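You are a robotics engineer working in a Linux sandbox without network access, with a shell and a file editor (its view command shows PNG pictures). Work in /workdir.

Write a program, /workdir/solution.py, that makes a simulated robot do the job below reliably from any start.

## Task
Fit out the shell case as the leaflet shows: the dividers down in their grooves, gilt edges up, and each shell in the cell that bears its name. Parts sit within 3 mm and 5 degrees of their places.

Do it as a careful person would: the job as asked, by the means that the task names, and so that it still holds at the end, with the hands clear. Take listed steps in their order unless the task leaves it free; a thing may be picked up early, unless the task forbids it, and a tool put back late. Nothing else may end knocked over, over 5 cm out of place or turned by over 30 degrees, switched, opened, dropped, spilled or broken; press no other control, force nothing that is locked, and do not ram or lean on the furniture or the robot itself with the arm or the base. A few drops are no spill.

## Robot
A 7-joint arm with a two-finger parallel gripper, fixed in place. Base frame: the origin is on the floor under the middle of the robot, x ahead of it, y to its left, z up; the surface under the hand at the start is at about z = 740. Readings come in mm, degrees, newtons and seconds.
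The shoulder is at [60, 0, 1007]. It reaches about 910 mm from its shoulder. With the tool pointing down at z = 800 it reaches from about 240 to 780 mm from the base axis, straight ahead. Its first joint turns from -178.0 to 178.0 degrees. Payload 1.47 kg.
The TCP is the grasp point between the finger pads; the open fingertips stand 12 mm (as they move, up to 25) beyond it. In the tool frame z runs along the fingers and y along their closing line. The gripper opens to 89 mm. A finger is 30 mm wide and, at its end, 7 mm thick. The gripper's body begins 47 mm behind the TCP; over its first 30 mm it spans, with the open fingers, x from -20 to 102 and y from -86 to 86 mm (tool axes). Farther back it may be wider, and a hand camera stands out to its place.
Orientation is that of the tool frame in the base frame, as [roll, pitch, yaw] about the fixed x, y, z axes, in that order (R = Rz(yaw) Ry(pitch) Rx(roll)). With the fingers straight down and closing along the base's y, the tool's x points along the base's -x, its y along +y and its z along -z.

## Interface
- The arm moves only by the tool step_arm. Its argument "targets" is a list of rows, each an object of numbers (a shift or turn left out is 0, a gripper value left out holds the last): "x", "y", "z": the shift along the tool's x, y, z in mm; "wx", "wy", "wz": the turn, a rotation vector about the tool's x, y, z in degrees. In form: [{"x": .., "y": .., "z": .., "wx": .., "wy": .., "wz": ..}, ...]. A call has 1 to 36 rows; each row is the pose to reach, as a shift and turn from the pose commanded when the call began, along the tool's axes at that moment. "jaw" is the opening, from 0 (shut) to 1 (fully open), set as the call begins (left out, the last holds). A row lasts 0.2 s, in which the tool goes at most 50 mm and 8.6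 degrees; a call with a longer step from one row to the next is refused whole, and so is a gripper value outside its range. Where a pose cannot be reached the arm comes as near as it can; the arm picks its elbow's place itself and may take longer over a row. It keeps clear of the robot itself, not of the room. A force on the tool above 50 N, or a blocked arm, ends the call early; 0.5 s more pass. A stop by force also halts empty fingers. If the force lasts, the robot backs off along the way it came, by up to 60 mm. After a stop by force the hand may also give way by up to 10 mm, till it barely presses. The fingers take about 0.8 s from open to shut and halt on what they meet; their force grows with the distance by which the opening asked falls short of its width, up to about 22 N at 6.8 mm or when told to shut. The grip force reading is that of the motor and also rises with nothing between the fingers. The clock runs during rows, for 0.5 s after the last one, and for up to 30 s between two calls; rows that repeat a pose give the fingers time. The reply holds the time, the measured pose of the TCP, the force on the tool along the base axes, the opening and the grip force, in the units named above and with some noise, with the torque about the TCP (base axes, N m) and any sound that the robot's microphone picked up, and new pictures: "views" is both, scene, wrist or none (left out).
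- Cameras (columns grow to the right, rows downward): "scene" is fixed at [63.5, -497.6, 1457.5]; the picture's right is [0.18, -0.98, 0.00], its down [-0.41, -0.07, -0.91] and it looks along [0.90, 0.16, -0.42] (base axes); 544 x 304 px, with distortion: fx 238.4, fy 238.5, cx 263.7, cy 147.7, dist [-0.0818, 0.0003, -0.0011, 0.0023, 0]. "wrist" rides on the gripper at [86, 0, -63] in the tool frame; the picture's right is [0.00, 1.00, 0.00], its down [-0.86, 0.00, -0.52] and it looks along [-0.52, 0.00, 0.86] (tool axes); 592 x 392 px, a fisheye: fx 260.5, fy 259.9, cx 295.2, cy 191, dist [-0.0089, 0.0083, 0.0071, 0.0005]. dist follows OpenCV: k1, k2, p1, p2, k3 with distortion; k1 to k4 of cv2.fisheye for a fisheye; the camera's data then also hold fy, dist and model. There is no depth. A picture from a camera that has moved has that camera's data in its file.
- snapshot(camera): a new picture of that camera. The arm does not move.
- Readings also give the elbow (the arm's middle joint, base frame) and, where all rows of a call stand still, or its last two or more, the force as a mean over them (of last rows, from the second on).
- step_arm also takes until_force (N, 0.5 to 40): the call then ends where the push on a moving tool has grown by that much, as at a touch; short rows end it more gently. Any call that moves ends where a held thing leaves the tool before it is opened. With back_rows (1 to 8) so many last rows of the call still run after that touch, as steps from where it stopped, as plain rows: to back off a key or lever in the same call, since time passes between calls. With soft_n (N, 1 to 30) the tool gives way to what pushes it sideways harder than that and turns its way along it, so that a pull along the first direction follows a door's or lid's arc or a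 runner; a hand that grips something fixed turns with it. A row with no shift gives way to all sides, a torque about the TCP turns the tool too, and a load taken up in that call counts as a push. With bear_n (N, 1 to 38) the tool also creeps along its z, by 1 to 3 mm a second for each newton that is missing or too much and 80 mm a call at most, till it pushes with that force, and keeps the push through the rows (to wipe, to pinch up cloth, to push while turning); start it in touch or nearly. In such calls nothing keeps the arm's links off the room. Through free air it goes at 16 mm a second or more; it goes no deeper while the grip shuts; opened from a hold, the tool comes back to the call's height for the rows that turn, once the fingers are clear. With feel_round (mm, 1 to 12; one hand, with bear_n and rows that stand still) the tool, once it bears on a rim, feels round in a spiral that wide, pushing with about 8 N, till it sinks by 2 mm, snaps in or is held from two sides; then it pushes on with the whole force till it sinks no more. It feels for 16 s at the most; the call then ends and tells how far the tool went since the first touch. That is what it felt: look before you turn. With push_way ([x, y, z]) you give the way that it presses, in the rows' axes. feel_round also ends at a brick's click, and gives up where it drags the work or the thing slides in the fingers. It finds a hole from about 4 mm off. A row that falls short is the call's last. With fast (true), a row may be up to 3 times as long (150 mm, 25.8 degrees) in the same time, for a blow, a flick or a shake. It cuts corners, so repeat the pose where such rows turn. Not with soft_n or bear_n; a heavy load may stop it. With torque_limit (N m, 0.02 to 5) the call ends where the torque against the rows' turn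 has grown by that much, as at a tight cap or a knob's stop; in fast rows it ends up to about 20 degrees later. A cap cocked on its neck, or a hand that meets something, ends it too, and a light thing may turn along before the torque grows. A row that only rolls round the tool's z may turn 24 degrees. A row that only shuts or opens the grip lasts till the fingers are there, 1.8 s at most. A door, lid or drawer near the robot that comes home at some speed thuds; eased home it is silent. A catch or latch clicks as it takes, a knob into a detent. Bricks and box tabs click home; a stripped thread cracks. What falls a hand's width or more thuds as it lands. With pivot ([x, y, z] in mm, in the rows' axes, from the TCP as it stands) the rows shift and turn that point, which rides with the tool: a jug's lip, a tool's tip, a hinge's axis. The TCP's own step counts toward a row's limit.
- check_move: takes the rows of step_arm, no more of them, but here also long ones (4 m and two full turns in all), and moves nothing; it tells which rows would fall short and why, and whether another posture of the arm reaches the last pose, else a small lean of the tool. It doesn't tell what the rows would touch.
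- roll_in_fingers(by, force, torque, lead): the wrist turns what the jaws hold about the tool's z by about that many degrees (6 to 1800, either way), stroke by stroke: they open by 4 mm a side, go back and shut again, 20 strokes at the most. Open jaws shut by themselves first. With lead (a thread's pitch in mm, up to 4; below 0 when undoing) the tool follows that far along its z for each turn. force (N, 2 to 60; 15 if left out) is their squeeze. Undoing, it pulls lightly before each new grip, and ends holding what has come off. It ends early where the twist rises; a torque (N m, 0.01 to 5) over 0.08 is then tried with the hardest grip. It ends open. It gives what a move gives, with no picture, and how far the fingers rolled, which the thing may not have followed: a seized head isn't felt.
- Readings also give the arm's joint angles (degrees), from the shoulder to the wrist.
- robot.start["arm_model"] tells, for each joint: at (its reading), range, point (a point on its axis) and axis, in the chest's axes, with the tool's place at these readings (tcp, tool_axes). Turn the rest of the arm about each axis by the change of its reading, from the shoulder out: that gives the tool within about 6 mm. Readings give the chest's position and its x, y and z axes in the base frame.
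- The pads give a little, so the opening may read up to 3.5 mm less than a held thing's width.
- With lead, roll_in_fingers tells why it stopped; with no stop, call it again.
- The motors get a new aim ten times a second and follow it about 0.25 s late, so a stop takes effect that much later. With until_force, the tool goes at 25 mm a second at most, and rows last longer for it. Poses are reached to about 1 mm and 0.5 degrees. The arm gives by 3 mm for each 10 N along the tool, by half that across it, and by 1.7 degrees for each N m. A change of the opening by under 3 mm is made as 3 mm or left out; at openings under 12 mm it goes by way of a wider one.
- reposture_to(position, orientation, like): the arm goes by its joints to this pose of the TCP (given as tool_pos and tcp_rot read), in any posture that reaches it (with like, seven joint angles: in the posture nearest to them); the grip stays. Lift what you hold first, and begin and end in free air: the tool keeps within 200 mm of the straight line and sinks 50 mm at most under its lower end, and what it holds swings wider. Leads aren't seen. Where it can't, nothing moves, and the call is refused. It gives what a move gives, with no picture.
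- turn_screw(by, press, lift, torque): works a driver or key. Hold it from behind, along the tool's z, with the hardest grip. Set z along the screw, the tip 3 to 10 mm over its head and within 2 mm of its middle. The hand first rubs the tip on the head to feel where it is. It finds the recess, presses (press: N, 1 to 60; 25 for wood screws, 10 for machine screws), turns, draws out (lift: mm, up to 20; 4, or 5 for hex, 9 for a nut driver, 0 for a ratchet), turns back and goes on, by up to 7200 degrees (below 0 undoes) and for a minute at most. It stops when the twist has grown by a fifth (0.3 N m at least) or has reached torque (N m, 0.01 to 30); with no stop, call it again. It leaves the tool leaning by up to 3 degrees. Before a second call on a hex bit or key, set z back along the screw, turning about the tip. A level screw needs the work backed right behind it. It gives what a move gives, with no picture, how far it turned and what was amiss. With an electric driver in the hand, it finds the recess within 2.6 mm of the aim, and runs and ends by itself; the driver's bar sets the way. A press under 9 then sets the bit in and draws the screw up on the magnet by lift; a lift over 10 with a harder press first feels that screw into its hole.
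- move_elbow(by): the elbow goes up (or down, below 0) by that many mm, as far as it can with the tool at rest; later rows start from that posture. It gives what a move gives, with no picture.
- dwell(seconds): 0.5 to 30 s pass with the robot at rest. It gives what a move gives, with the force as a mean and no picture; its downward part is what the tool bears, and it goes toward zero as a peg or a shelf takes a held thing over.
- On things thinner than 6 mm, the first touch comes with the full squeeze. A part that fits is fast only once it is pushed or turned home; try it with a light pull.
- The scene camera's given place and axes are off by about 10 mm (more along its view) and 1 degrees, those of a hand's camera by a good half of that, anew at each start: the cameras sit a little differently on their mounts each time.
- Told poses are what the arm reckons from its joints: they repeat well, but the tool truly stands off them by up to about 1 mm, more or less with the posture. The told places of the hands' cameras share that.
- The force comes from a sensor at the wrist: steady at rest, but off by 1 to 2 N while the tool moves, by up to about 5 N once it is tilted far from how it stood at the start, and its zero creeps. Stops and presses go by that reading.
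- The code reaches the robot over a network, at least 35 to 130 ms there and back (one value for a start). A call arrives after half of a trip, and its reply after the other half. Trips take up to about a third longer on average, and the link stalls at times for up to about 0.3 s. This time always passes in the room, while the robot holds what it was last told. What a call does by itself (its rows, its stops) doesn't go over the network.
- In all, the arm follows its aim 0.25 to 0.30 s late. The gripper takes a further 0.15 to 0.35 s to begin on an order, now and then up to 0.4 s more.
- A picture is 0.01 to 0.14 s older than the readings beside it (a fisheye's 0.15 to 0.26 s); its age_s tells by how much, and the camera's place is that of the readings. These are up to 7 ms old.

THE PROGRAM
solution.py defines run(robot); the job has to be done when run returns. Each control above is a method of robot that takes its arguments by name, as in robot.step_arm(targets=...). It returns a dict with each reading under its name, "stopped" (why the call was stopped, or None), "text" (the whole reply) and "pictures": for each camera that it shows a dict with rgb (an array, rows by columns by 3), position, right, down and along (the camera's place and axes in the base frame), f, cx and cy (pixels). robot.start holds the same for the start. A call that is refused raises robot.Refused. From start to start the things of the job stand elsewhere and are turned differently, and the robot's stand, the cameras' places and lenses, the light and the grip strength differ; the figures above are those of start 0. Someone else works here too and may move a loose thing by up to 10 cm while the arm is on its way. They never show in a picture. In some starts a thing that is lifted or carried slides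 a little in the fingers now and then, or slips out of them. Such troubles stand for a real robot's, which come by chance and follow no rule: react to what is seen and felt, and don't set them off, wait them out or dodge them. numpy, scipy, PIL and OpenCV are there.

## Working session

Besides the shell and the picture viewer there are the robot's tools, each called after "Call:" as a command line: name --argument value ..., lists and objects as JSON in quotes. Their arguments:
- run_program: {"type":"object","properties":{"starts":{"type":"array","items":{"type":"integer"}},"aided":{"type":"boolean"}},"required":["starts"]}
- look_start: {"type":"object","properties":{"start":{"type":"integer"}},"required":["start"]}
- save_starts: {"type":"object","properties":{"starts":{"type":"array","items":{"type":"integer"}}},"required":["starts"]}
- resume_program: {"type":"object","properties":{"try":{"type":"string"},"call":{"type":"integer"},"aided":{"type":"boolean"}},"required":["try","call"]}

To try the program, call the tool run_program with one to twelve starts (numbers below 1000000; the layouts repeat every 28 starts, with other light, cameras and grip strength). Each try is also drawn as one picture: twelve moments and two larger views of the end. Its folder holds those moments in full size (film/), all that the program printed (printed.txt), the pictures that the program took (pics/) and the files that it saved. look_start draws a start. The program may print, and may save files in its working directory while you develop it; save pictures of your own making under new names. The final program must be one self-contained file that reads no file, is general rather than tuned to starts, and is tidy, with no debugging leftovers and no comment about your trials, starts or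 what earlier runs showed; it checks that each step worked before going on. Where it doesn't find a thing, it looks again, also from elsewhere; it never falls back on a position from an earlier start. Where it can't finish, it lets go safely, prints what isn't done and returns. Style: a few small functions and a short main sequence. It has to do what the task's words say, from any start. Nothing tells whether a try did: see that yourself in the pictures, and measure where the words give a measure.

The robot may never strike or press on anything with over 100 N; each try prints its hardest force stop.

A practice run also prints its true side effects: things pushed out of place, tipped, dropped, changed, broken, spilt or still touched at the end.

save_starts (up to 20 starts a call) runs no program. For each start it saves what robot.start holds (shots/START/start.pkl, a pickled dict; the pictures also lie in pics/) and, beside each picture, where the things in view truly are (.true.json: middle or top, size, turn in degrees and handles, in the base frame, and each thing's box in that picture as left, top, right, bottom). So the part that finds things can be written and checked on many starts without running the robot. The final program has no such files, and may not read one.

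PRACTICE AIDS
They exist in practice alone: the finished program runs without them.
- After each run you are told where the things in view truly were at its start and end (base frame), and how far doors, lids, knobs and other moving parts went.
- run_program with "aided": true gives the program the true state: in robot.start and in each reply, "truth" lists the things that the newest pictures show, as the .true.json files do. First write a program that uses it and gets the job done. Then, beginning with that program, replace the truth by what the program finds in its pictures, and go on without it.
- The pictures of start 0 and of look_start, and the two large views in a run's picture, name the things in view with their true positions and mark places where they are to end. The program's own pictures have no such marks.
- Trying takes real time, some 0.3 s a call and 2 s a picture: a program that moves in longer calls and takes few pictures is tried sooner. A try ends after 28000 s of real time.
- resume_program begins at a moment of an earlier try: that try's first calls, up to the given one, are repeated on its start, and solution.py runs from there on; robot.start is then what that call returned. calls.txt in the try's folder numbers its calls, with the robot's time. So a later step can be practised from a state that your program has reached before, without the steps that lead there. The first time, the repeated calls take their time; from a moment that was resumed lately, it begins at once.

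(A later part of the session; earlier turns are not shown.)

```bash
cd /workdir && cat runs/015_start5/dbg.txt | cut -d' ' -f2- | sed 's/  */ /g'
```

```text
 draw turn 0 gap 20.8 17.8 h -0.7 [-0.5 -0.2 0. ] 16.8 19.1 [-0.7 -0.4 0.5]
turret from [-1.2 -1.4 -9.1] to [0, 0, 0] got [ 0.2 0.1 -2.8] [([576.0, 345.0, 755.0], 177.0)]
 draw turn 0 gap 21.8 17.8 h -0.9 [-0.1 0.1 -0.2] 16.8 19.3 [-0.1 0. 0. ]
turret from [ 0.2 0.1 -2.8] to [2.5, -2.5, 0] got [ 1.5 -1.4 -3.1] [([575.0, 347.0, 755.0], 177.0)]
 draw turn 0 gap 22.8 17.8 h -1.2 [ 0.1 0. -0.1] 16.8 18.0 [ 0. -0.2 0. ]
turret from [ 1.5 -1.4 -3.1] to [0, 0, 0] got [ 0.4 1.1 -1.8] [([576.0, 344.0, 755.0], 178.0)]
 draw turn 0 gap 24.8 17.8 h -0.9 [-0.4 -0.2 0.1] 16.8 18.2 [-0.5 -0.2 0.2]
turret from [ 0.4 1.1 -1.8] to [0, 0, 9] got [-0.3 2.4 9.2] [([577.0, 343.0, 755.0], -171.0)]
 draw turn 0 gap 25.8 17.8 h -1.2 [0.1 0.5 0. ] 16.8 18.3 [0.3 0.2 0.1]
turret from [-0.3 2.4 9.2] to [0, 0, 0] got [-0.8 1.2 -2.5] [([577.0, 344.0, 755.0], 178.0)]
 draw blocked 20.549943648526664
starfish from [ 0.1 -2.1 18.5] to [0, 0, 0] got [ 0.1 -2.2 18.5] [([495.0, 278.0, 753.0], -161.0)]
 draw blocked 20.451965854743094
starfish from [ 0.1 -2.2 18.5] to [2.5, -2.5, 0] got [ 0.1 -2.1 18.6] [([495.0, 278.0, 753.0], -161.0)]
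 draw blocked 20.751965854743162
starfish from [ 0.1 -2.1 18.6] to [0, 0, 0] got [ 0.1 -2.2 18.5] [([495.0, 278.0, 753.0], -161.0)]
 draw blocked 19.630462875708645
starfish from [ 0.1 -2.2 18.5] to [0, 0, 9] got [ 0.1 -2.1 18.5] [([495.0, 278.0, 753.0], -161.0)]
 draw blocked 20.649943639286676
starfish from [ 0.1 -2.1 18.5] to [0, 0, 0] got [ 0. -2.2 18.4] [([495.0, 278.0, 753.0], -161.0)]
 draw turn 72 gap 44.1 44.1 h 18.6 [-0.2 -0.3 -0.1] 38.3 0.0 [-0.3 0. -0.1]
cockle from [-0.3 1.8 -1.4] to [0, 0, 0] got [-0.3 1.9 -1.4] [([414.0, 205.0, 756.0], -180.0)]
 draw turn -108 gap 39.1 44.1 h 5.8 [-1.2 -1.2 4.6] 37.6 19.2 [ 1.8 -2.1 3.7]
cockle from [-0.3 1.9 -1.4] to [2.5, -2.5, 0] got [ 1.7 -1.7 -0.6] [([412.0, 209.0, 756.0], -179.0)]
 draw turn 72 gap 41.1 44.1 h 6.5 [-0.3 1.1 2.2] 37.6 1.5 [-1. 1.5 2.8]
cockle from [ 1.7 -1.7 -0.6] to [0, 0, 0] got [-1.2 0.1 0.3] [([415.0, 207.0, 756.0], -179.0)]
 draw turn 90 gap 44.8 43.8 h 19.1 [ 0.6 -1.4 2.6] 38.3 0.5 [0.5 0.1 0. ]
cockle from [-1.2 0.1 0.3] to [0, 0, 9] got [-1.2 0.1 0.1] [([415.0, 207.0, 756.0], -179.0)]
 draw turn 90 gap 44.8 43.8 h 19.1 [0. 0. 0.1] 38.3 0.1 [0.1 0. 0. ]
cockle from [-1.2 0.1 0.1] to [0, 0, 0] got [-1.1 0.1 -0.5] [([415.0, 207.0, 756.0], -179.0)]
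 draw turn 54 gap 44.7 52.7 h 6.3 [-0.6 -0.1 0.4] 41.2 0.6 [ 0.4 -0.2 0.5]
scallop from [-0.5 0.1 2.4] to [0, 0, 0] got [-0.9 -0.1 -0.5] [([577.0, 208.0, 753.0], 180.0)]
 draw blocked 20.0328722681636
scallop from [-0.9 -0.1 -0.5] to [2.5, -2.5, 0] got [-1. -0.2 -0.5] [([577.0, 208.0, 753.0], 180.0)]
 draw blocked 20.48768989742473
scallop from [-1. -0.2 -0.5] to [0, 0, 0] got [-0.9 -0.2 -0.6] [([577.0, 208.0, 753.0], 180.0)]
 draw blocked 20.687689897424775
scallop from [-0.9 -0.2 -0.6] to [0, 0, 9] got [-0.9 -0.2 -0.5] [([577.0, 208.0, 753.0], 180.0)]
 draw blocked 20.791734322177717
scallop from [-0.9 -0.2 -0.5] to [0, 0, 0] got [-1. -0.2 -0.3] [([577.0, 208.0, 753.0], 180.0)]
 draw turn 0 gap 26.0 22.0 h -0.9 [-0.4 -0.2 0. ] 20.5 18.8 [-0.2 -0.2 0.2]
olive from [-0.6 -0.4 -0. ] to [0, 0, 0] got [0.6 1.8 1.9] [([413.0, 343.0, 756.0], -178.0)]
 draw turn 0 gap 22.0 22.0 h -0.8 [ 0. -0.2 -0.1] 20.5 17.9 [ 0. 0.1 -0.1]
olive from [0.6 1.8 1.9] to [2.5, -2.5, 0] got [ 2.2 -0.7 1.6] [([411.0, 346.0, 756.0], -178.0)]
 draw turn 0 gap 25.0 22.0 h -0.9 [0.2 0. 0.1] 20.5 18.7 [0.1 0. 0. ]
olive from [ 2.2 -0.7 1.6] to [0, 0, 0] got [0. 1.3 2.5] [([413.0, 344.0, 756.0], -177.0)]
 draw turn 0 gap 25.0 22.0 h -0.9 [0.4 0. 0. ] 20.5 18.4 [0.2 0. 0. ]
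olive from [0. 1.3 2.5] to [0, 0, 9] got [0.2 2. 9.7] [([413.0, 343.0, 756.0], -170.0)]
 draw turn 0 gap 27.0 22.0 h -1.2 [ 0. -0.4 0. ] 20.1 18.0 [-0.2 -0.3 0. ]
olive from [0.2 2. 9.7] to [0, 0, 0] got [0.4 1.5 2.3] [([413.0, 344.0, 756.0], -177.0)]
 draw turn 108 gap 42.8 39.8 h -1.3 [-0.1 0.1 -0.3] 39.3 19.6 [ 0. 0.1 -0.1]
moon from [ 0.8 1.1 -1.9] to [0, 0, 0] got [-1.5 -0.4 1.3] [([415.0, 277.0, 756.0], -177.0)]
 draw turn 90 gap 41.8 39.8 h 19.2 [0. 0.1 0.1] 34.0 0.0 [ 0.1 -0.1 0. ]
moon from [-1.5 -0.4 1.3] to [2.5, -2.5, 0] got [-1.4 -0.5 2.6] [([415.0, 277.0, 756.0], -177.0)]
 draw turn 90 gap 43.8 39.8 h 19.0 [ 0. -0.2 -0.1] 34.0 0.0 [ 0.2 0. -0.2]
moon from [-1.4 -0.5 2.6] to [0, 0, 0] got [-1.2 -0.5 2.6] [([415.0, 277.0, 756.0], -177.0)]
 draw turn 90 gap 43.8 39.8 h 18.7 [0.2 0. 0. ] 34.0 0.1 [ 0.3 -0.2 -0.1]
moon from [-1.2 -0.5 2.6] to [0, 0, 9] got [-1.1 -0.4 1.7] [([415.0, 277.0, 756.0], -177.0)]
 draw turn 90 gap 44.8 39.8 h 18.9 [0.1 0.2 0. ] 33.3 0.1 [ 0. -0.1 0. ]
moon from [-1.1 -0.4 1.7] to [0, 0, 0] got [-1.2 -0.5 1.8] [([415.0, 277.0, 756.0], -177.0)]
 draw turn 108 gap 43.8 41.8 h 15.5 [0.1 0. 0.2] 36.0 0.0 [ 0. -0.1 0. ]
urchin from [0.9 1.6 0.6] to [0, 0, 0] got [0.9 1.5 0.2] [([494.0, 344.0, 757.0], -180.0)]
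 draw turn 72 gap 39.8 41.8 h 8.5 [-0.7 0.8 1.8] 36.3 1.1 [ 0.8 -0.5 1.8]
urchin from [0.9 1.5 0.2] to [2.5, -2.5, 0] got [ 0.3 -1.5 0.9] [([495.0, 347.0, 757.0], -179.0)]
 draw turn 72 gap 44.8 41.8 h 14.1 [ 0. 0.3 -0.1] 36.0 0.0 [0. 0.3 0. ]
urchin from [ 0.3 -1.5 0.9] to [0, 0, 0] got [-0.3 -1.4 0.6] [([495.0, 347.0, 757.0], -179.0)]
 draw turn 90 gap 45.8 41.8 h 19.0 [ 0.2 -0.5 -0.1] 35.6 0.1 [ 0.2 -0.5 -0.2]
urchin from [-0.3 -1.4 0.6] to [0, 0, 9] got [-0.2 -1.4 0.9] [([495.0, 347.0, 757.0], -179.0)]
 draw turn 108 gap 44.8 41.8 h 18.1 [0. 0. 0.1] 36.0 0.1 [0.1 0.2 0. ]
urchin from [-0.2 -1.4 0.9] to [0, 0, 0] got [-0.1 -1.5 1.1] [([495.0, 347.0, 757.0], -179.0)]
```

```bash
cd /workdir && ls && wc -l src/*.py && cat build.sh resume.sh && cat src/a_core.py
```

```text
__pycache__
avg.pkl
ba0.py
build.sh
cam0.py
details.pkl
ds.py
explib.py
geo0.py
incell.py
lib.py
mont.py
mount0.pkl
mounts.pkl
pics
plan_test.py
resume.sh
runs
shellviews.pkl
shots
solution.py
src
start0
t.py
t2.py
tr.py
view
  286 src/a_core.py
  117 src/b_fit.py
  237 src/c_case.py
  236 src/d_div.py
   48 src/dev.py
  124 src/e_shellsee.py
  274 src/f_shellmove.py
   27 src/x_collect.py
   53 src/x_grip.py
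   53 src/x_ins.py
   37 src/x_main.py
   26 src/x_nudge.py
    7 src/x_up.py
 1525 total
#!/bin/bash
cd /workdir; cat src/[a-w]_*.py $1 src/dev.py > solution.py; python3 -m py_compile solution.py
#!/bin/bash
# resume.sh main run_dir call : builds solution.py with the bench state of that moment
./build.sh $1
python - <<P >> solution.py
import pickle
print('STATE =', pickle.load(open('runs/$2/states.pkl','rb'))[$3])
P
"""Fit out the shell case: long dividers, short dividers, then the nine shells.

Lengths are in mm and angles in degrees. A pose is [x, y, z, yaw, pitch, roll]; for the tool,
yaw is the heading of its camera side, and pitch and roll lean the fingers ahead and to the left.
"""
import itertools

import cv2
import numpy as np
from scipy import ndimage, optimize
from scipy.spatial.transform import Rotation

TABLE = 740.0
SHOULDER = np.array([60.0, 0.0, 1007.0])
FULL_GAP = 89.0
TEAL = np.float32([86, 130, 130])
UP = np.array([0.0, 0.0, 1.0, 0.0, 0.0, 0.0])


class Trouble(Exception):
    """A step did not work as planned."""


# ---------------------------------------------------------------- geometry

def wrap(angle, period=360.0):
    return (angle + period / 2) % period - period / 2


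def heading(angle):
    return np.array([np.cos(np.radians(angle)), np.sin(np.radians(angle))])


def bearing(vector):
    return np.degrees(np.arctan2(vector[1], vector[0]))


def azimuth(point):
    return bearing(point[:2] - SHOULDER[:2])


def distance(a, b):
    return np.hypot(a[0] - b[0], a[1] - b[1])


def unit(vectors):
    return vectors / np.linalg.norm(vectors, axis=-1, keepdims=True)


def pose_of(x, y, z, yaw=0.0, pitch=0.0, roll=0.0):
    return np.array([x, y, z, yaw, pitch, roll], float)


def axes(pose):
    return Rotation.from_euler("ZYX", [pose[3], -pose[4], pose[5]], degrees=True).as_matrix()


def tool_axes(pose):
    return axes(pose) * [1, -1, -1]


def to_world(pose, points):
    return np.asarray(points) @ axes(pose).T + pose[:3]


def to_local(pose, points):
    return (np.asarray(points) - pose[:3]) @ axes(pose)


def compose(a, b):
    """The pose b, given in the frame a, as a pose in the frame that a is given in."""
    yaw, pitch, roll = Rotation.from_matrix(axes(a) @ axes(b)).as_euler("ZYX", degrees=True)
    near = a[3] + b[3]
    return pose_of(*to_world(a, b[:3]), near + wrap(yaw - near), -pitch, roll)


def inverse(pose):
    yaw, pitch, roll = Rotation.from_matrix(axes(pose).T).as_euler("ZYX", degrees=True)
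    return pose_of(*to_local(pose, np.zeros(3)), wrap(yaw + pose[3]) - pose[3], -pitch, roll)


def moved(pose, ahead=0.0, left=0.0, up=0.0, turn=0.0):
    """The pose shifted level along and across its heading, raised and turned."""
    shift = ahead * heading(pose[3]) + left * heading(pose[3] + 90)
    return pose + pose_of(*shift, up, turn)


def turned_about(pose, pivot, angle):
    return compose(pose_of(*pivot[:2], 0, angle), pose - pose_of(*pivot[:2], 0))


def aligned(pose, yaw):
    """The pose, or the same turned end for end, whichever heads nearer to the yaw."""
    return moved(pose, turn=yaw + wrap(pose[3] - yaw, 180) - pose[3])


def unwound(pose):
    """The same tool pose, with the yaw that keeps the last joint nearest to its middle."""
    return pose + pose_of(0, 0, 0, azimuth(pose) + wrap(pose[3] - azimuth(pose)) - pose[3])


def tip_length(gap):
    """How far the fingertips stand beyond the TCP; they swing on links of 55 mm."""
    return np.sqrt(55.0 ** 2 - ((gap - 18) / 2) ** 2) - 29.7


def reachable(pose, spare=0.0):
    """Whether the arm takes this tool pose, elbow up and clear of its limits, with some to spare."""
    frame = tool_axes(pose)
    fingers = frame[:, 2]
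    flange = pose[:3] - 247 * fingers - SHOULDER
    forearm = unit(flange)
    for _ in range(4):
        offset = unit(forearm - (forearm @ fingers) * fingers)
        wrist = flange - 76 * offset
        span, out = np.linalg.norm(wrist), np.hypot(*wrist[:2])
        bend = np.arccos(np.clip((span ** 2 + 351.2 ** 2 - 297.7 ** 2) / (702.4 * span), -1, 1))
        slope = np.arctan2(wrist[2], out) - bend - np.radians(12.7)
        forearm = np.r_[wrist[:2] / out * np.cos(slope), np.sin(slope)]
    near = azimuth(pose) - pose[3]
    last_joint = near + wrap(-bearing(offset @ frame) - near)
    return (span < 642 - spare and out > 115 + spare and abs(last_joint) < 162
            and forearm @ fingers < np.cos(np.radians(14 + spare)) and offset @ flange > 0)


# ---------------------------------------------------------------- pictures

def balanced(rgb):
    """The picture with its exposure and colour cast evened out on the teal table."""
    red, green, blue = rgb.transpose(2, 0, 1)
    table = (green > 40) & (green > 1.2 * red) & (np.abs(blue - green) < 0.14 * green)
    return rgb * TEAL / np.median(rgb[table], axis=0) if table.sum() > 2000 else rgb


class View:
    """A picture of the hand camera; mount is the camera's shift and turn from its told place."""

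    def __init__(self, reply, tool, mount):
        self.data = reply["pictures"]["wrist"]
        self.rgb = balanced(self.data["rgb"].astype(np.float32))
        self.tool, self.gap = tool, reply["finger_gap"]
        told = np.array([self.data[key] for key in ("right", "down", "along")]).T
        self.told = Rotation.from_matrix(told).as_matrix()
        self.remount(mount)

    def remount(self, mount):
        self.mount = mount
        self.position = self.data["position"] + self.told @ mount[:3]
        self.frame = self.told @ Rotation.from_rotvec(mount[3:], degrees=True).as_matrix()
        return self

    def project(self, points):
        local = (points - self.position) @ self.frame
        radius = np.hypot(local[..., 0], local[..., 1]) + 1e-9
        angle = np.arctan2(radius, local[..., 2])
        scale = angle * np.polyval([*self.data["dist"][::-1], 1], angle ** 2) / radius
        focal, middle = [self.data["f"], self.data["fy"]], [self.data["cx"], self.data["cy"]]
        return local[..., :2] * scale[..., None] * focal + middle

    def sees(self, points):
        """Which points lie inside the picture and not behind the hand."""
        pixels = self.project(points)
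        height, width = self.rgb.shape[:2]
        inside = (pixels[..., 1] > 3) & (pixels[..., 1] < height - 45)
        inside &= np.hypot(pixels[..., 0] - width / 2, pixels[..., 1] - height / 2) < 0.47 * width
        eye = to_local(self.tool, self.position)
        ray = to_local(self.tool, points) - eye
        for front in (17.0, -17.0):
            part = (front - eye[0]) / np.minimum(ray[..., :1], -1e-6)
            hit = eye + ray * part
            side, above_tip = np.abs(hit[..., 1]) - self.gap / 2, hit[..., 2] + tip_length(self.gap)
            inside &= ~((part[..., 0] < 1) & (above_tip > -3) & (side > -5)
                        & (side < np.where(above_tip > 36, 60, 16)))
        return inside

    def colours(self, points):
        return sample(self.rgb, self.project(points))


def sample(image, pixels):
    pixels = pixels.astype(np.float32)
    return cv2.remap(image, pixels[..., 0], pixels[..., 1], cv2.INTER_LINEAR)


def grid(pose, half_x, half_y, step):
    """A raster of points in the pose's plane; columns run along its x, rows along its y."""
    x, y = np.meshgrid(np.arange(-half_x, half_x + step / 2, step),
                       np.arange(-half_y, half_y + step / 2, step))
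    return to_world(pose, np.dstack([x, y, 0 * x]))


# ---------------------------------------------------------------- the arm

def measured_pose(reply):
    frame = Rotation.from_euler("xyz", reply["tcp_rot"], degrees=True).as_matrix() * [1, -1, -1]
    yaw, pitch, roll = Rotation.from_matrix(frame).as_euler("ZYX", degrees=True)
    near = azimuth(np.array(reply["tool_pos"])) - reply["joint angles"][6]
    return pose_of(*reply["tool_pos"], near + wrap(yaw - near), -pitch, roll)


class Arm:
    """Moves the middle of the jaws to poses in the base frame.

    Aim is the pose last commanded, and jaws is where their middle truly is, seen from the TCP.
    """

    def __init__(self, robot):
        self.robot, self.reply = robot, robot.start
        self.mount, self.jaws = np.zeros(6), np.zeros(6)
        self.aim = self.pose

    @property
    def pose(self):
        return compose(measured_pose(self.reply), self.jaws)

    @property
    def gap(self):
        return self.reply["finger_gap"]

    @property
    def force(self):
        return np.array(self.reply["force"])

    @property
    def holding(self):
        return self.gap > 3 and self.reply["grip_force"] > 8

    def centre_jaws(self, left):
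        """Take note that the middle of the jaws lies this far to the left of where it was thought."""
        shift = pose_of(0, left, 0)
        self.jaws, self.aim = self.jaws + shift, compose(self.aim, shift)

    def follow(self, poses, **options):
        """Run the poses as the rows of one call. True if the call was stopped early."""
        start, rows = compose(self.aim, -self.jaws), []
        frame = tool_axes(start)
        for pose in poses:
            turn = Rotation.from_matrix(frame.T @ tool_axes(pose)).as_rotvec(degrees=True)
            shift = (compose(pose, -self.jaws) - start)[:3] @ frame
            rows.append(dict(zip(("x", "y", "z", "wx", "wy", "wz"), np.r_[shift, turn].tolist())))
        self.reply = self.robot.step_arm(targets=rows, **options)
        stopped = self.reply["stopped"] is not None
        way = np.concatenate([np.linspace(*row, 50) for row in zip([self.aim, *poses], poses)])
        self.aim = way[np.linalg.norm(way - self.pose, axis=1).argmin() if stopped else -1]
        if np.any(np.abs(self.pose - self.aim) > [6, 6, 6, 3, 3, 3]):
            self.aim, stopped = self.pose, True
        return stopped

    def slide(self, goal, step=40.0, **options):
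        """Go straight to the goal, by at most step a row. True if stopped on the way."""
        change = goal - self.aim
        count = max(np.linalg.norm(change[:3]) / step, np.abs(change[3:]).sum() / 8, 1)
        poses = np.linspace(self.aim, goal, int(np.ceil(count)) + 1)[1:]
        return any(self.follow(poses[i:i + 20], **options) for i in range(0, len(poses), 20))

    def go(self, goal, step=40.0, **options):
        if self.slide(goal, step, **options):
            raise Trouble(f"the arm stopped on its way: {self.reply['stopped']}")

    def feel_down(self, goal, beyond, force=3.0):
        """Come down on the goal, or up to beyond it. Gives how far over it something was met."""
        for height, step in ((5, 3), (-beyond, 1.5)):
            if self.aim[2] > goal[2] + height:
                if self.slide(goal + height * UP, step, until_force=force):
                    break
        return self.pose[2] - goal[2]

    def open_to(self, gap, pose=None):
        poses = [self.aim if pose is None else pose] * 2
        self.follow(poses, jaw=float(np.clip(gap / FULL_GAP, 0, 1)))

    def straighten(self):
        """Take the present pose anew with the elbow up, in line with the shoulder and the hand."""
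        way = azimuth(self.aim)
        like = [way, 10, 0, 120, 0, 50, wrap(way - self.aim[3])]
        try:
            self.reply = self.robot.reposture_to(position=self.reply["tool_pos"],
                                                 orientation=self.reply["tcp_rot"],
                                                 like=np.float64(like).tolist())
        except self.robot.Refused:
            return
        self.aim = self.pose

    def look(self):
        self.follow([self.aim] * 2, views="wrist")
        return View(self.reply, self.pose, self.mount)
```

```bash
cd /workdir && cat src/b_fit.py src/c_case.py
```

```text
# ---------------------------------------------------------------- finding things by colour

def tint(rgb):
    """Red over green, blue over green and brightness, all as logarithms."""
    red, green, blue = np.moveaxis(np.log(rgb + 12), -1, 0)
    return np.stack([red - green, blue - green, (red + green + blue) / 3], axis=-1)


def paint(usual, spread):
    """A function that tells how like this tint a colour is, from 0 to 1."""
    return lambda rgb: np.exp(-0.5 * np.sum(((tint(rgb) - usual) / spread) ** 2, axis=-1))


CLOTH = paint((-0.38, 0.00, 4.8), (0.12, 0.08, 1.0))
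FELT = paint((-0.37, 0.29, 4.8), (0.16, 0.11, 1.0))
ROSEWOOD = paint((0.42, -0.15, 4.2), (0.22, 0.12, 0.7))
PAPER = paint((-0.03, -0.02, 5.3), (0.10, 0.08, 0.5))


def gold(rgb):
    return np.clip((np.minimum(rgb[..., 0], rgb[..., 1]) - rgb[..., 2] - 40) / 50, 0, 1)


def patch(half_x, half_y, x=0.0, y=0.0, step=2.0):
    return grid(pose_of(x, y, 0), half_x, half_y, step).reshape(-1, 3)


def border(half_x, half_y):
    return np.concatenate([patch(half_x, 0, y=side * half_y) for side in (-1, 1)]
                          + [patch(0, half_y, x=side * half_x) for side in (-1, 1)])


def search(view, pattern, area, half, step, turns, allowed=None):
    """Where in the area a pattern of (paint, weight, spots) shows best; gives score and pose."""
    margin = int(max(np.linalg.norm(spots, axis=1).max() for *_, spots in pattern) / step) + 1
    points = grid(area, half[0] + margin * step, half[1] + margin * step, step)
    colours, seen = view.colours(points), view.sees(points)
    maps = {like: np.float32(like(colours) * seen) for like in {part[0] for part in pattern}}
    middles = points[margin:-margin, margin:-margin]
    wanted = 1 if allowed is None else allowed(middles)
    found = []
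    for turn in turns:
        kernels = {like: np.zeros((2 * margin + 1,) * 2, np.float32) for like in maps}
        for like, weight, spots in pattern:
            cells = np.rint(to_world(pose_of(0, 0, 0, turn), spots) / step).astype(int) + margin
            np.add.at(kernels[like], (cells[:, 1], cells[:, 0]), weight / len(spots))
        scores = wanted * sum(cv2.matchTemplate(maps[p], kernels[p], cv2.TM_CCORR) for p in maps)
        best = np.unravel_index(scores.argmax(), scores.shape)
        found.append((scores[best], pose_of(*middles[best], area[3] + turn)))
    return best_of(found)


def best_of(scored):
    return max(scored, key=lambda item: item[0])


# ---------------------------------------------------------------- measuring things by their edges

def edge(start, end, across, channel, spacing=4.0):
    """Rows of [point, direction, across, channel]; the colour channel rises across the edge."""
    start, end = np.array(start, float), np.array(end, float)
    points = np.linspace(start, end, max(int(np.linalg.norm(end - start) / spacing) + 1, 3))
    return np.array([[point, unit(end - start), across, channel] for point in points])


def trace(view, pose, edges, reach):
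    """Look within reach (pixels) of each edge point; gives edges, pixels found and normals."""
    points = to_world(pose, edges[:, 0])
    pixels = view.project(points)
    along, across = (view.project(points + edges[:, i] @ axes(pose).T) - pixels for i in (1, 2))
    normals = unit(along)[:, ::-1] * [1, -1]
    normals *= np.sign(np.sum(normals * across, axis=1, keepdims=True))
    steps = np.arange(-reach - 3, reach + 3.1, 0.5)
    lines = pixels[:, None] + normals[:, None] * steps[:, None]
    profiles = np.einsum("nkc,nc->nk", sample(view.rgb, lines), edges[:, 3])
    rise = ndimage.gaussian_filter1d(profiles, 1.8, order=1)[:, 5:-5]
    peak = rise[:, 1:-1].argmax(axis=1) + 1
    before, top, after = (rise[np.arange(len(peak)), peak + i] for i in (-1, 0, 1))
    found = view.sees(points) & (top > 1.2) & (top >= np.maximum(before, after))
    shift = steps[peak + 5] + 0.25 * (before - after) / np.minimum(before - 2 * top + after, -1e-6)
    return edges[found], (pixels + normals * shift[:, None])[found], normals[found]


def fit(views, model, pose, freedom, reaches=(14, 6, 3), loose_mount=False):
    """Fit the model's edges to the views; gives the share that fits, and the pose.

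    Freedom is how far each value of the pose may be off, along the pose's own axes. The share is
    the smaller of those for edges that face along x and along y.
    """
    scale = np.r_[freedom, np.array([6, 6, 8, 1, 1, 1]) * loose_mount]
    mount, change = views[0].mount, np.zeros(12)

    def placed(change):
        for view in views:
            view.remount(mount + (change * scale)[6:])
        return compose(pose, (change * scale)[:6])

    def misses(place):
        return np.concatenate([
            np.sum((view.project(to_world(place, found[:, 0])) - pixels) * normals, axis=1)
            for view, (found, pixels, normals) in zip(views, traces)])

    def count(edges):
        return np.bincount(np.abs(edges[:, 2, :2]).argmax(axis=1), minlength=2)

    place = pose
    for reach in reaches:
        edges = [model(to_local(place, view.position)) for view in views]
        traces = [trace(view, place, rows, reach) for view, rows in zip(views, edges)]
        change = optimize.least_squares(lambda c: np.r_[misses(placed(c)) * 6 / reach, c], change,
                                        loss="soft_l1" if reach > 4 else "cauchy", xtol=1e-4).x
        place = placed(change)
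    in_view = sum(count(e[view.sees(to_world(place, e[:, 0]))]) for view, e in zip(views, edges))
    fitting = count(np.concatenate([found for found, *_ in traces])[np.abs(misses(place)) < 1])
    return (fitting / np.maximum(in_view, 3)).min(), place


# ---------------------------------------------------------------- the case and the leaflet

RIM, FLOOR = 774.0, 746.7
OUTSIDE, INSIDE = np.array([130.0, 112.0]), np.array([118.0, 100.0])
CELL = np.array([81.0, 69.0])
WHOLE_TABLE = pose_of(560, 80, RIM), (340, 660)
GILT = (0.5, 0.5, -1)
LEVEL = np.array([10, 10, 0, 3, 0, 0])
CASE = [(FELT, 0.4, patch(96, 78, step=6)), (ROSEWOOD, 0.4, border(124, 106)),
        (CLOTH, 0.2, border(146, 128))]
LEAFLET = [(PAPER, 0.6, patch(2, 204, x=6)), (CLOTH, 0.4, patch(4, 204, x=-9)),
           (PAPER, -0.1, patch(2, 8, 6, 224)), (PAPER, -0.1, patch(2, 8, 6, -224))]


def case_edges(eye, divided=False):
    """The outline of the case as seen from eye (origin on the rim), and its floor or gilt grid."""
    edges = []
    for axis, side in itertools.product((0, 1), (-1, 1)):
        out, along = np.eye(3)[axis] * side, np.eye(3)[1 - axis]
        beyond, length = eye @ out - OUTSIDE[axis], INSIDE[1 - axis] - 8
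        lines = [(OUTSIDE[axis], RIM if beyond < 0 else TABLE, -length, length, (-1, 1, 0))]
        if divided:
            pitch = CELL[1 - axis]
            lines += [(CELL[axis] / 2 - 3 * face, RIM, middle - pitch / 2 + 8, middle + pitch / 2 - 8,
                       face * np.array(GILT)) for face in (-1, 1) for middle in (-pitch, 0, pitch)]
        else:
            lines += [(INSIDE[axis], FLOOR if beyond < -12 else RIM, -length, length, (1, 0, -1))]
        for offset, height, start, end, channel in lines:
            middle = out * offset + [0, 0, height - RIM]
            edges.append(edge(middle + start * along, middle + end * along, out, channel))
    return np.concatenate(edges)


def label_score(view, case):
    """How white the strips are where the names stand, if the case reads this way round."""
    strips = np.stack([patch(100, 3, y=row * CELL[1] + 25) for row in (-1, 0)])
    points = to_world(case - (RIM - FLOOR) * UP, strips)
    return np.sum(PAPER(view.colours(points)) * view.sees(points))


def spot_case(view):
    score, case = search(view, CASE, *WHOLE_TABLE, 5, range(0, 180, 4))
    return case if score > 0.4 else None


def spot_leaflet(view):
    """The middle of the leaflet's lower front edge, heading into the leaflet."""
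    score, foot = search(view, LEAFLET, pose_of(820, 100, TABLE), (150, 450), 3, range(-30, 31, 2))
    return foot if score > 0.72 else None


# ---------------------------------------------------------------- keeping clear

def box(pose, half_x, half_y, height):
    """An obstacle that stands on the table: the pose of its middle, and its half sizes."""
    return pose_of(*pose[:2], TABLE + height / 2, pose[3]), np.array([half_x, half_y, height / 2])


def hand_points(gap):
    """Points on the fingers, their links, the hand's body and its camera, in the tool's frame."""
    tip, inner = -tip_length(gap), gap / 2
    blocks = [(np.linspace(-15, 15, 7), [inner, inner + 7], tip + np.arange(0, 37, 4)),
              ([-9, -3, 3, 9], [inner + 12.5], tip + np.arange(8, 37, 4)),
              ([-15, 0, 15], [inner + 14, inner + 24], [tip + 40]),
              ([-20, 0, 20], [0, inner + 20, inner + 42], [47, 85]),
              ([-40, 40], [0, 40], [80, 160, 240]), ([70, 104], [0, 22], [45, 85]),
              ([-85], [0, 25], [110, 190])]
    half = np.array([point for block in blocks for point in itertools.product(*block)])
    return np.r_[half, half * [1, -1, 1]]


def clearance(pose, gap, obstacles):
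    """How near the hand comes to any of the obstacles; below zero it runs into one."""
    points, nearest = to_world(pose, hand_points(gap)), np.inf
    for middle, half in obstacles:
        beyond = np.abs(to_local(middle, points)) - half
        gaps = np.linalg.norm(np.maximum(beyond, 0), axis=1) + np.minimum(beyond.max(axis=1), 0)
        nearest = min(nearest, gaps.min())
    return nearest


def walls(case, divided=True):
    """The case's walls, and its dividers, as obstacles."""
    lines = [(124, 0, 6, 112), (0, 106, 130, 6), *[(40.5, 0, 3, 100), (0, 34.5, 118, 3)] * divided]
    return [box(moved(case, x * side, y * side), half_x, half_y, RIM - TABLE)
            for x, y, half_x, half_y in lines for side in (-1, 1)]


def leaning_face(foot):
    """The leaflet as an obstacle, with some room to spare."""
    face = compose(foot + pose_of(0, 0, 0, 0, -25), pose_of(90, 0, 150))
    return face, np.array([100.0, 222.0, 170.0])


# ---------------------------------------------------------------- looking around

CRUISE = 850.0
SWERVES = sorted(itertools.product((0, 30, -30, 60, -60, -100, -150), (0, 0.5, 1)),
                 key=lambda swerve: abs(swerve[0]) + 140 * swerve[1])
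STATIONS = [pose_of(*(SHOULDER[:2] + out * heading(way)), z, way, pitch)
            for way, out, z, pitch in ((45, 540, 990, 33), (10, 540, 990, 33), (-25, 540, 990, 33),
                                       (-40, 400, 980, 0), (0, 400, 980, 0), (40, 400, 980, 0))]


class Bench:
    """The arm, and where things were last seen."""

    def __init__(self, robot):
        self.arm = Arm(robot)
        self.case = self.leaflet = self.rack = self.taken_at = None
        self.rack_turn, self.divided = 0, False
        self.shells = {}

    def allows(self, pose, gap=FULL_GAP, spare=0.0):
        return reachable(pose, spare) and (
            self.leaflet is None or clearance(pose, gap, [leaning_face(self.leaflet)]) > 0)

    def route(self, start, goal):
        """Poses by way of which the tool crosses over: straight, swerving, or leaning less."""
        steps = np.linspace(0, 1, 6)[1:, None]
        for spare, (out, upright), part in itertools.product((8, 0), SWERVES, (0.25, 0)):
            vias = [start + t * (goal - start) for t in (part, 1 - part)]
            vias = [via + pose_of(*out * heading(azimuth(via)), 2 * upright * via[4], 0,
                                  -upright * via[4]) for via in vias]
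            legs = [(start, vias[0], 0), (*vias, spare), (goal, vias[1], 0)]
            if all(self.allows(pose, self.arm.gap, margin)
                   for a, b, margin in legs for pose in a + steps * (b - a)):
                return vias if out or upright else []
        return []

    def travel(self, goal, height):
        """Rise to the height, cross over, and go on to the goal."""
        arm = self.arm
        ends = [np.r_[p[:2], max(p[2], height), p[3:]] for p in (arm.aim, goal)]
        for pose in (ends[0], *self.route(*ends), ends[1], goal):
            if np.abs(pose - arm.aim).max() > 0.05:
                arm.go(pose)
        arm.aim = arm.aim + 0.3 * (arm.pose - arm.aim)

    def look_from(self, pose):
        arm = self.arm
        joints = arm.reply["joint angles"]
        if not arm.holding and (abs(joints[2]) > 50 or joints[5] < 0):
            way = azimuth(arm.aim)
            arm.slide(np.r_[arm.aim[:2], max(arm.aim[2], CRUISE), arm.aim[3:]])
            arm.slide(pose_of(*(SHOULDER[:2] + 420 * heading(way)), 960, way))
            arm.straighten()
        self.travel(pose, CRUISE)
        return self.arm.look()

    def look_down(self, target, height, pitches=(25, 33, 15, 5), yaws=None):
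        """Look with the camera at this height straight over the target, or as near as it gets."""
        yaws = azimuth(target) + np.array([0, 40, -40, 80, -80]) if yaws is None else yaws
        for back, yaw, pitch in itertools.product(range(0, 301, 20), yaws, pitches):
            pose = unwound(pose_of(*target[:2], TABLE + height, yaw, pitch))
            pose[:3] -= axes(pose) @ [86, 0, 63] + np.r_[back * heading(azimuth(target)), 0]
            if pose[2] > RIM + 35 and self.allows(pose):
                return self.look_from(pose)
        raise Trouble("there is no place to look from")

    def seek(self, what, spot, near=None, views=()):
        """Try spot on the views at hand, from over the last known place, then from all around."""
        close = (self.look_down(near, 260) for _ in range(near is not None))
        for view in itertools.chain(views, close, map(self.look_from, STATIONS)):
            found = spot(view)
            if found is not None:
                return found
        raise Trouble(f"{what} is not to be seen")


def calibrate(bench):
    """Look at the case from all sides, for its place and the true mounting of the camera."""
    for _ in range(4):
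        rough = bench.seek("the case", spot_case, bench.case, [bench.look_down(bench.case, 250)])
        views = [bench.look_down(rough, 250)]
        for turn, height, back in ((-120, 900, 10), (-120, 835, 25), (0, 835, 25), (0, 920, 0),
                                   (120, 900, 10), (120, 835, 25)):
            pose = moved(pose_of(*rough[:2], height, azimuth(rough) + turn), -back)
            if bench.allows(pose):
                views.append(bench.look_from(pose))
        share, case = fit(views, case_edges, rough, LEVEL, (20, 10, 5, 3), loose_mount=True)
        bench.case = max((case, moved(case, turn=180)), key=lambda c: label_score(views[0], c))
        if share > 0.8:
            bench.arm.mount = views[0].mount
            return
    raise Trouble("the case cannot be measured")


def sees_case(bench, view):
    """Measure the case anew in this view. False if it is not where it was."""
    share, case = fit([view], lambda eye: case_edges(eye, bench.divided), bench.case, LEVEL)
    if share > 0.5:
        bench.case = case
    return share > 0.5


def find_case(bench):
    """Look down on the case and measure it, wherever it stands now."""
    for _ in range(3):
        view = bench.look_down(bench.case, 230)
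        if sees_case(bench, view):
            return view
        bench.case = aligned(bench.seek("the case", spot_case, bench.case, [view]), bench.case[3])
    raise Trouble("the case cannot be measured")


def in_case(case, points, margin=0):
    return np.all(np.abs(to_local(case, points)[..., :2]) < OUTSIDE + margin, axis=-1)


def close_on(bench, gap, what):
    """Close the fingers to this gap, and check that they hold something."""
    bench.taken_at = bench.arm.aim
    bench.arm.open_to(gap)
    if not bench.arm.holding:
        raise Trouble(f"the fingers did not get {what}")


def withdraw(arm):
    arm.slide(np.r_[arm.aim[:2], max(arm.aim[2], RIM + 40), arm.aim[3:]], 12)


def let_go(bench):
    """Set down whatever is held where it was taken from, and lift the hand clear."""
    arm = bench.arm
    try:
        if arm.holding:
            if distance(arm.aim, bench.taken_at) > 3:
                bench.travel(bench.taken_at + 50 * UP, CRUISE)
            arm.feel_down(bench.taken_at, 2)
    except Trouble:
        arm.feel_down(np.r_[arm.aim[:2], TABLE, arm.aim[3:]], 0)
    if arm.holding:
        arm.open_to(arm.gap + 5)
    withdraw(arm)
```

```bash
cd /workdir && cat src/d_div.py
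```

```text
# ---------------------------------------------------------------- the dividers

HALF_LENGTH = {"long": 122.5, "short": 104.5}
GROOVES = [("long", pose_of(0, 34.5, 0)), ("long", pose_of(0, -34.5, 0)),
           ("short", pose_of(40.5, 0, 0, 90)), ("short", pose_of(-40.5, 0, 0, 90))]
DIVIDER_GAP, SLOT_PITCH = 28.0, 48.0


def divider_pattern(kind):
    half = HALF_LENGTH[kind]
    pattern = [(gold, 0.6, patch(half, 0))]
    for side in (-1, 1):
        pattern += [(gold, -0.3, patch(half, 0, y=9 * side)),
                    (gold, 0.2, patch(6, 0, x=(half - 9) * side)),
                    (gold, -0.2, patch(6, 1, x=(half + 10) * side))]
    return pattern


def divider_edges(kind):
    """The outline of the gilt edge, which the notches cut into three on a long divider."""
    half = HALF_LENGTH[kind]
    edges = []
    for start, end in np.reshape([-half, *[-44, -37, 37, 44] * (kind == "long"), half], (-1, 2)):
        edges += [edge((start + 3, y, 0), (end - 3, y, 0), (0, -y / 3, 0), GILT) for y in (-3, 3)]
        edges += [edge((x, -1, 0), (x, 1, 0), (inward, 0, 0), GILT)
                  for x, inward in ((start, 1), (end, -1))]
    return lambda eye: np.concatenate(edges)


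def measure_divider(view, kind, near):
    """The pose of the middle of the gilt edge, if a divider of this kind stands near there."""
    score, rough = search(view, divider_pattern(kind), near, (30, 12), 1.5, np.arange(-3, 3.1, 0.75))
    for start in (rough, near) * int(score > 0.25):
        share, pose = fit([view], divider_edges(kind), start, LEVEL, (8, 5, 3))
        if share > 0.7:
            return pose
    return None


def spot_rack(view, case):
    """Roughly the pose of one of the dividers that stand outside the case."""
    score, line = search(view, divider_pattern("short"), *WHOLE_TABLE, 3, range(0, 180, 2),
                         lambda points: ~in_case(case, points))
    return line if score > 0.35 else None


def racked_dividers(bench, count):
    """The kinds and poses of the dividers in the rack, from the nearest to the farthest."""
    found = []
    for height in (240, 290, 200):
        line = bench.seek("the rack", lambda view: spot_rack(view, bench.case), bench.rack)
        view, found = bench.look_down(line, height), []
        line = search(view, divider_pattern("short"), line, (30, 24), 2, range(-8, 9))[1]
        for slot in range(-3, 4):
            for kind in HALF_LENGTH:
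                pose = measure_divider(view, kind, moved(line, left=SLOT_PITCH * slot))
                if pose is not None and not in_case(bench.case, pose[:3]):
                    found.append((kind, pose))
                    break
        if len(found) >= count:
            break
    if found:
        bench.rack = np.mean([pose for _, pose in found], axis=0)
    return sorted(found, key=lambda item: distance(item[1], SHOULDER))


def divider_grips():
    """Tool poses in a divider's frame, the handiest first."""
    grips = []
    for offset, pitch in itertools.product((13, 6, 0, -8, -20, -30, -45, -60), range(0, 41, 5)):
        lean = pose_of(offset, 0, -23 if offset > -50 else -17, 0, pitch)
        grip = compose(lean + 15 * np.sin(np.radians(pitch)) * UP, tip_length(6) * UP)
        grips.append((abs(pitch - 24) + abs(offset - 13 + pitch / 3), grip))
    return [grip for _, grip in sorted(grips, key=lambda item: item[0])]


def gripping_pose(bench, divider, grip, obstacles=()):
    """A tool pose that holds the divider so, from either end, with room to lift it; or None."""
    poses = [unwound(compose(moved(divider, turn=turn), grip)) for turn in (0, 180)]
    for pose in sorted(poses, key=lambda pose: abs(pose[3] - azimuth(pose))):
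        if bench.allows(pose) and bench.allows(pose + 60 * UP) and clearance(pose, 14, obstacles) > 2:
            return pose
    return None


def seating_pose(bench, kind, groove, grip):
    around = walls(bench.case, False) + walls(bench.case)[6:] * (kind == "short")
    return gripping_pose(bench, compose(bench.case, groove), grip, around)


def plan_divider(bench, kind, divider, groove):
    """A grip that suits both where the divider stands and its groove; or None."""
    return next((grip for grip in divider_grips() if gripping_pose(bench, divider, grip) is not None
                 and seating_pose(bench, kind, groove, grip) is not None), None)


def grip_divider(bench, kind, divider, grip, pose):
    """Measure the divider once more from just over the tool pose, and take hold of it."""
    arm = bench.arm
    arm.open_to(50)
    divider = measure_divider(bench.look_from(pose + 60 * UP), kind, divider)
    if divider is None:
        raise Trouble(f"the {kind} divider is no longer where it was")
    pose = compose(aligned(divider, pose[3]), grip)
    arm.open_to(DIVIDER_GAP)
    arm.go(pose + 30 * UP)
    arm.go(pose, 3, until_force=5)
    close_on(bench, 0, f"the {kind} divider")


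def turn_rack(bench, handle, angles):
    """Turn the rack on the spot, by the first of the angles that suits, holding a short divider."""
    side = np.sign(to_local(handle, bench.rack_middle[:3])[1])
    middle = moved(handle, left=1.5 * SLOT_PITCH * side)
    for angle, grip in itertools.product(angles, divider_grips()):
        start = gripping_pose(bench, handle, grip)
        turns = np.linspace(0, angle, 20)
        if start is not None and all(bench.allows(turned_about(start, middle, t)) for t in turns):
            grip_divider(bench, "short", handle, grip, start)
            stopped = bench.arm.follow([turned_about(bench.arm.aim, middle, t) for t in turns[1:]],
                                       until_force=12)
            bench.rack_turn += bench.arm.aim[3] - bench.taken_at[3]
            bench.arm.open_to(DIVIDER_GAP)
            withdraw(bench.arm)
            if not stopped:
                return
            break
    raise Trouble("the rack cannot be turned")


def fetch_divider(bench, kind, groove, left):
    """Take the farthest divider of this kind out of the rack, which holds so many; gives the grip.

    A rack that is partly out of reach is turned, and turned back before the last one is taken.
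    """
    for _ in range(4):
        racked = racked_dividers(bench, left)
        divider = next((pose for name, pose in racked[::-1] if name == kind), None)
        if divider is None:
            raise Trouble(f"there is no {kind} divider in the rack")
        if len(racked) == len(GROOVES):
            bench.rack_middle = bench.rack
        grip = plan_divider(bench, kind, divider, groove)
        if len(racked) == 1 and abs(bench.rack_turn) > 8:
            turn_rack(bench, divider, [-bench.rack_turn])
        elif grip is None:
            turn_rack(bench, racked[0][1], [
                angle for angle in sorted(range(-90, 91, 10), key=abs)[1:] if all(
                    plan_divider(bench, name, turned_about(pose, bench.rack_middle, angle * share),
                                 groove) is not None
                    for name, pose in racked for share in (0.65, 1))])
        else:
            grip_divider(bench, kind, divider, grip, gripping_pose(bench, divider, grip))
            return grip
    raise Trouble(f"the {kind} divider is out of reach")


def aim_divider(bench, kind, groove, grip):
    """Bring the held divider just over its groove; gives the tool pose that seats it."""
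    arm, held = bench.arm, inverse(grip)
    for _ in range(3):
        pose = seating_pose(bench, kind, groove, grip)
        if pose is None:
            break
        bench.travel(pose + 45 * UP, RIM + 55)
        view = arm.look()
        if not sees_case(bench, view):
            find_case(bench)
            continue
        divider = fit([view], divider_edges(kind), compose(view.tool, held), [4, 2, 0, 1, 0, 0],
                      (10, 5, 3))[1]
        held = compose(inverse(view.tool), divider)
        dbg('held', compose(grip, held), arm.gap)
        arm.centre_jaws(held[1])
        held[1] = 0
        pose = compose(aligned(compose(bench.case, groove), pose[3]), inverse(held))
        arm.go(pose + 33 * UP, 10)
        return pose
    raise Trouble(f"the {kind} divider cannot be brought over its groove")


def lower_divider(arm, seat):
    """Lower the divider into its groove, trying a little to each side where it catches."""
    for shift in ((0, 0), (0, 0), (0, 0.8), (0, -0.8), (1.2, 0), (-1.2, 0), (1.2, 0.8), (-1.2, -0.8),
                  (1.2, -0.8), (-1.2, 0.8), (0, 1.6), (0, -1.6), (2.5, 0), (-2.5, 0)):
        pose = moved(seat, *shift)
        arm.slide(pose + (min(arm.aim[2] - seat[2], 33)) * UP)
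        height = arm.feel_down(pose, 1.5, 5)
        dbg('  lower', shift, round(height, 1), arm.reply['force'], arm.reply['ft_torque'])
        if not arm.holding:
            break
        if height < 5:
            return
        arm.slide(arm.aim + 2 * UP)
    raise Trouble("the divider does not go into its groove")


def pressed_home(bench, kind, groove):
    """Press on the gilt edge with shut fingers. True if it is level with the rim."""
    arm = bench.arm
    seats = (seating_pose(bench, kind, groove, grip) for grip in divider_grips())
    seat = next((seat for seat in seats if seat is not None), None)
    if seat is None:
        raise Trouble(f"the {kind} divider is out of reach in the case")
    touch = seat + (RIM - to_world(seat, [-15, 0, -tip_length(0)])[2]) * UP
    arm.open_to(0)
    bench.travel(touch + 15 * UP, CRUISE)
    height = arm.feel_down(touch, 5, 8)
    withdraw(arm)
    dbg('pressed', round(height, 1))
    return abs(height) < 2


def fit_divider(bench, index):
    """Set a divider into its groove, until it is seen and felt to be down in it."""
    kind, groove = GROOVES[index]
    arm = bench.arm
    for _ in range(4):
        arm.open_to(FULL_GAP)
        divider = measure_divider(find_case(bench), kind, compose(bench.case, groove))
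        if divider is None:
            grip = fetch_divider(bench, kind, groove, len(GROOVES) - index)
        elif distance(divider, compose(bench.case, groove)) < 2.5 and pressed_home(bench, kind, groove):
            dbg('seated', compose(inverse(compose(bench.case, groove)), divider))
            return
        else:
            grip = plan_divider(bench, kind, divider, groove)
            grip_divider(bench, kind, divider, grip, gripping_pose(bench, divider, grip))
        arm.go(arm.aim + 15 * UP, 5)
        arm.go(arm.aim + 35 * UP, 15)
        lower_divider(arm, aim_divider(bench, kind, groove, grip))
        arm.open_to(14)
        withdraw(arm)
    raise Trouble(f"the {kind} divider is not down in its groove")
```

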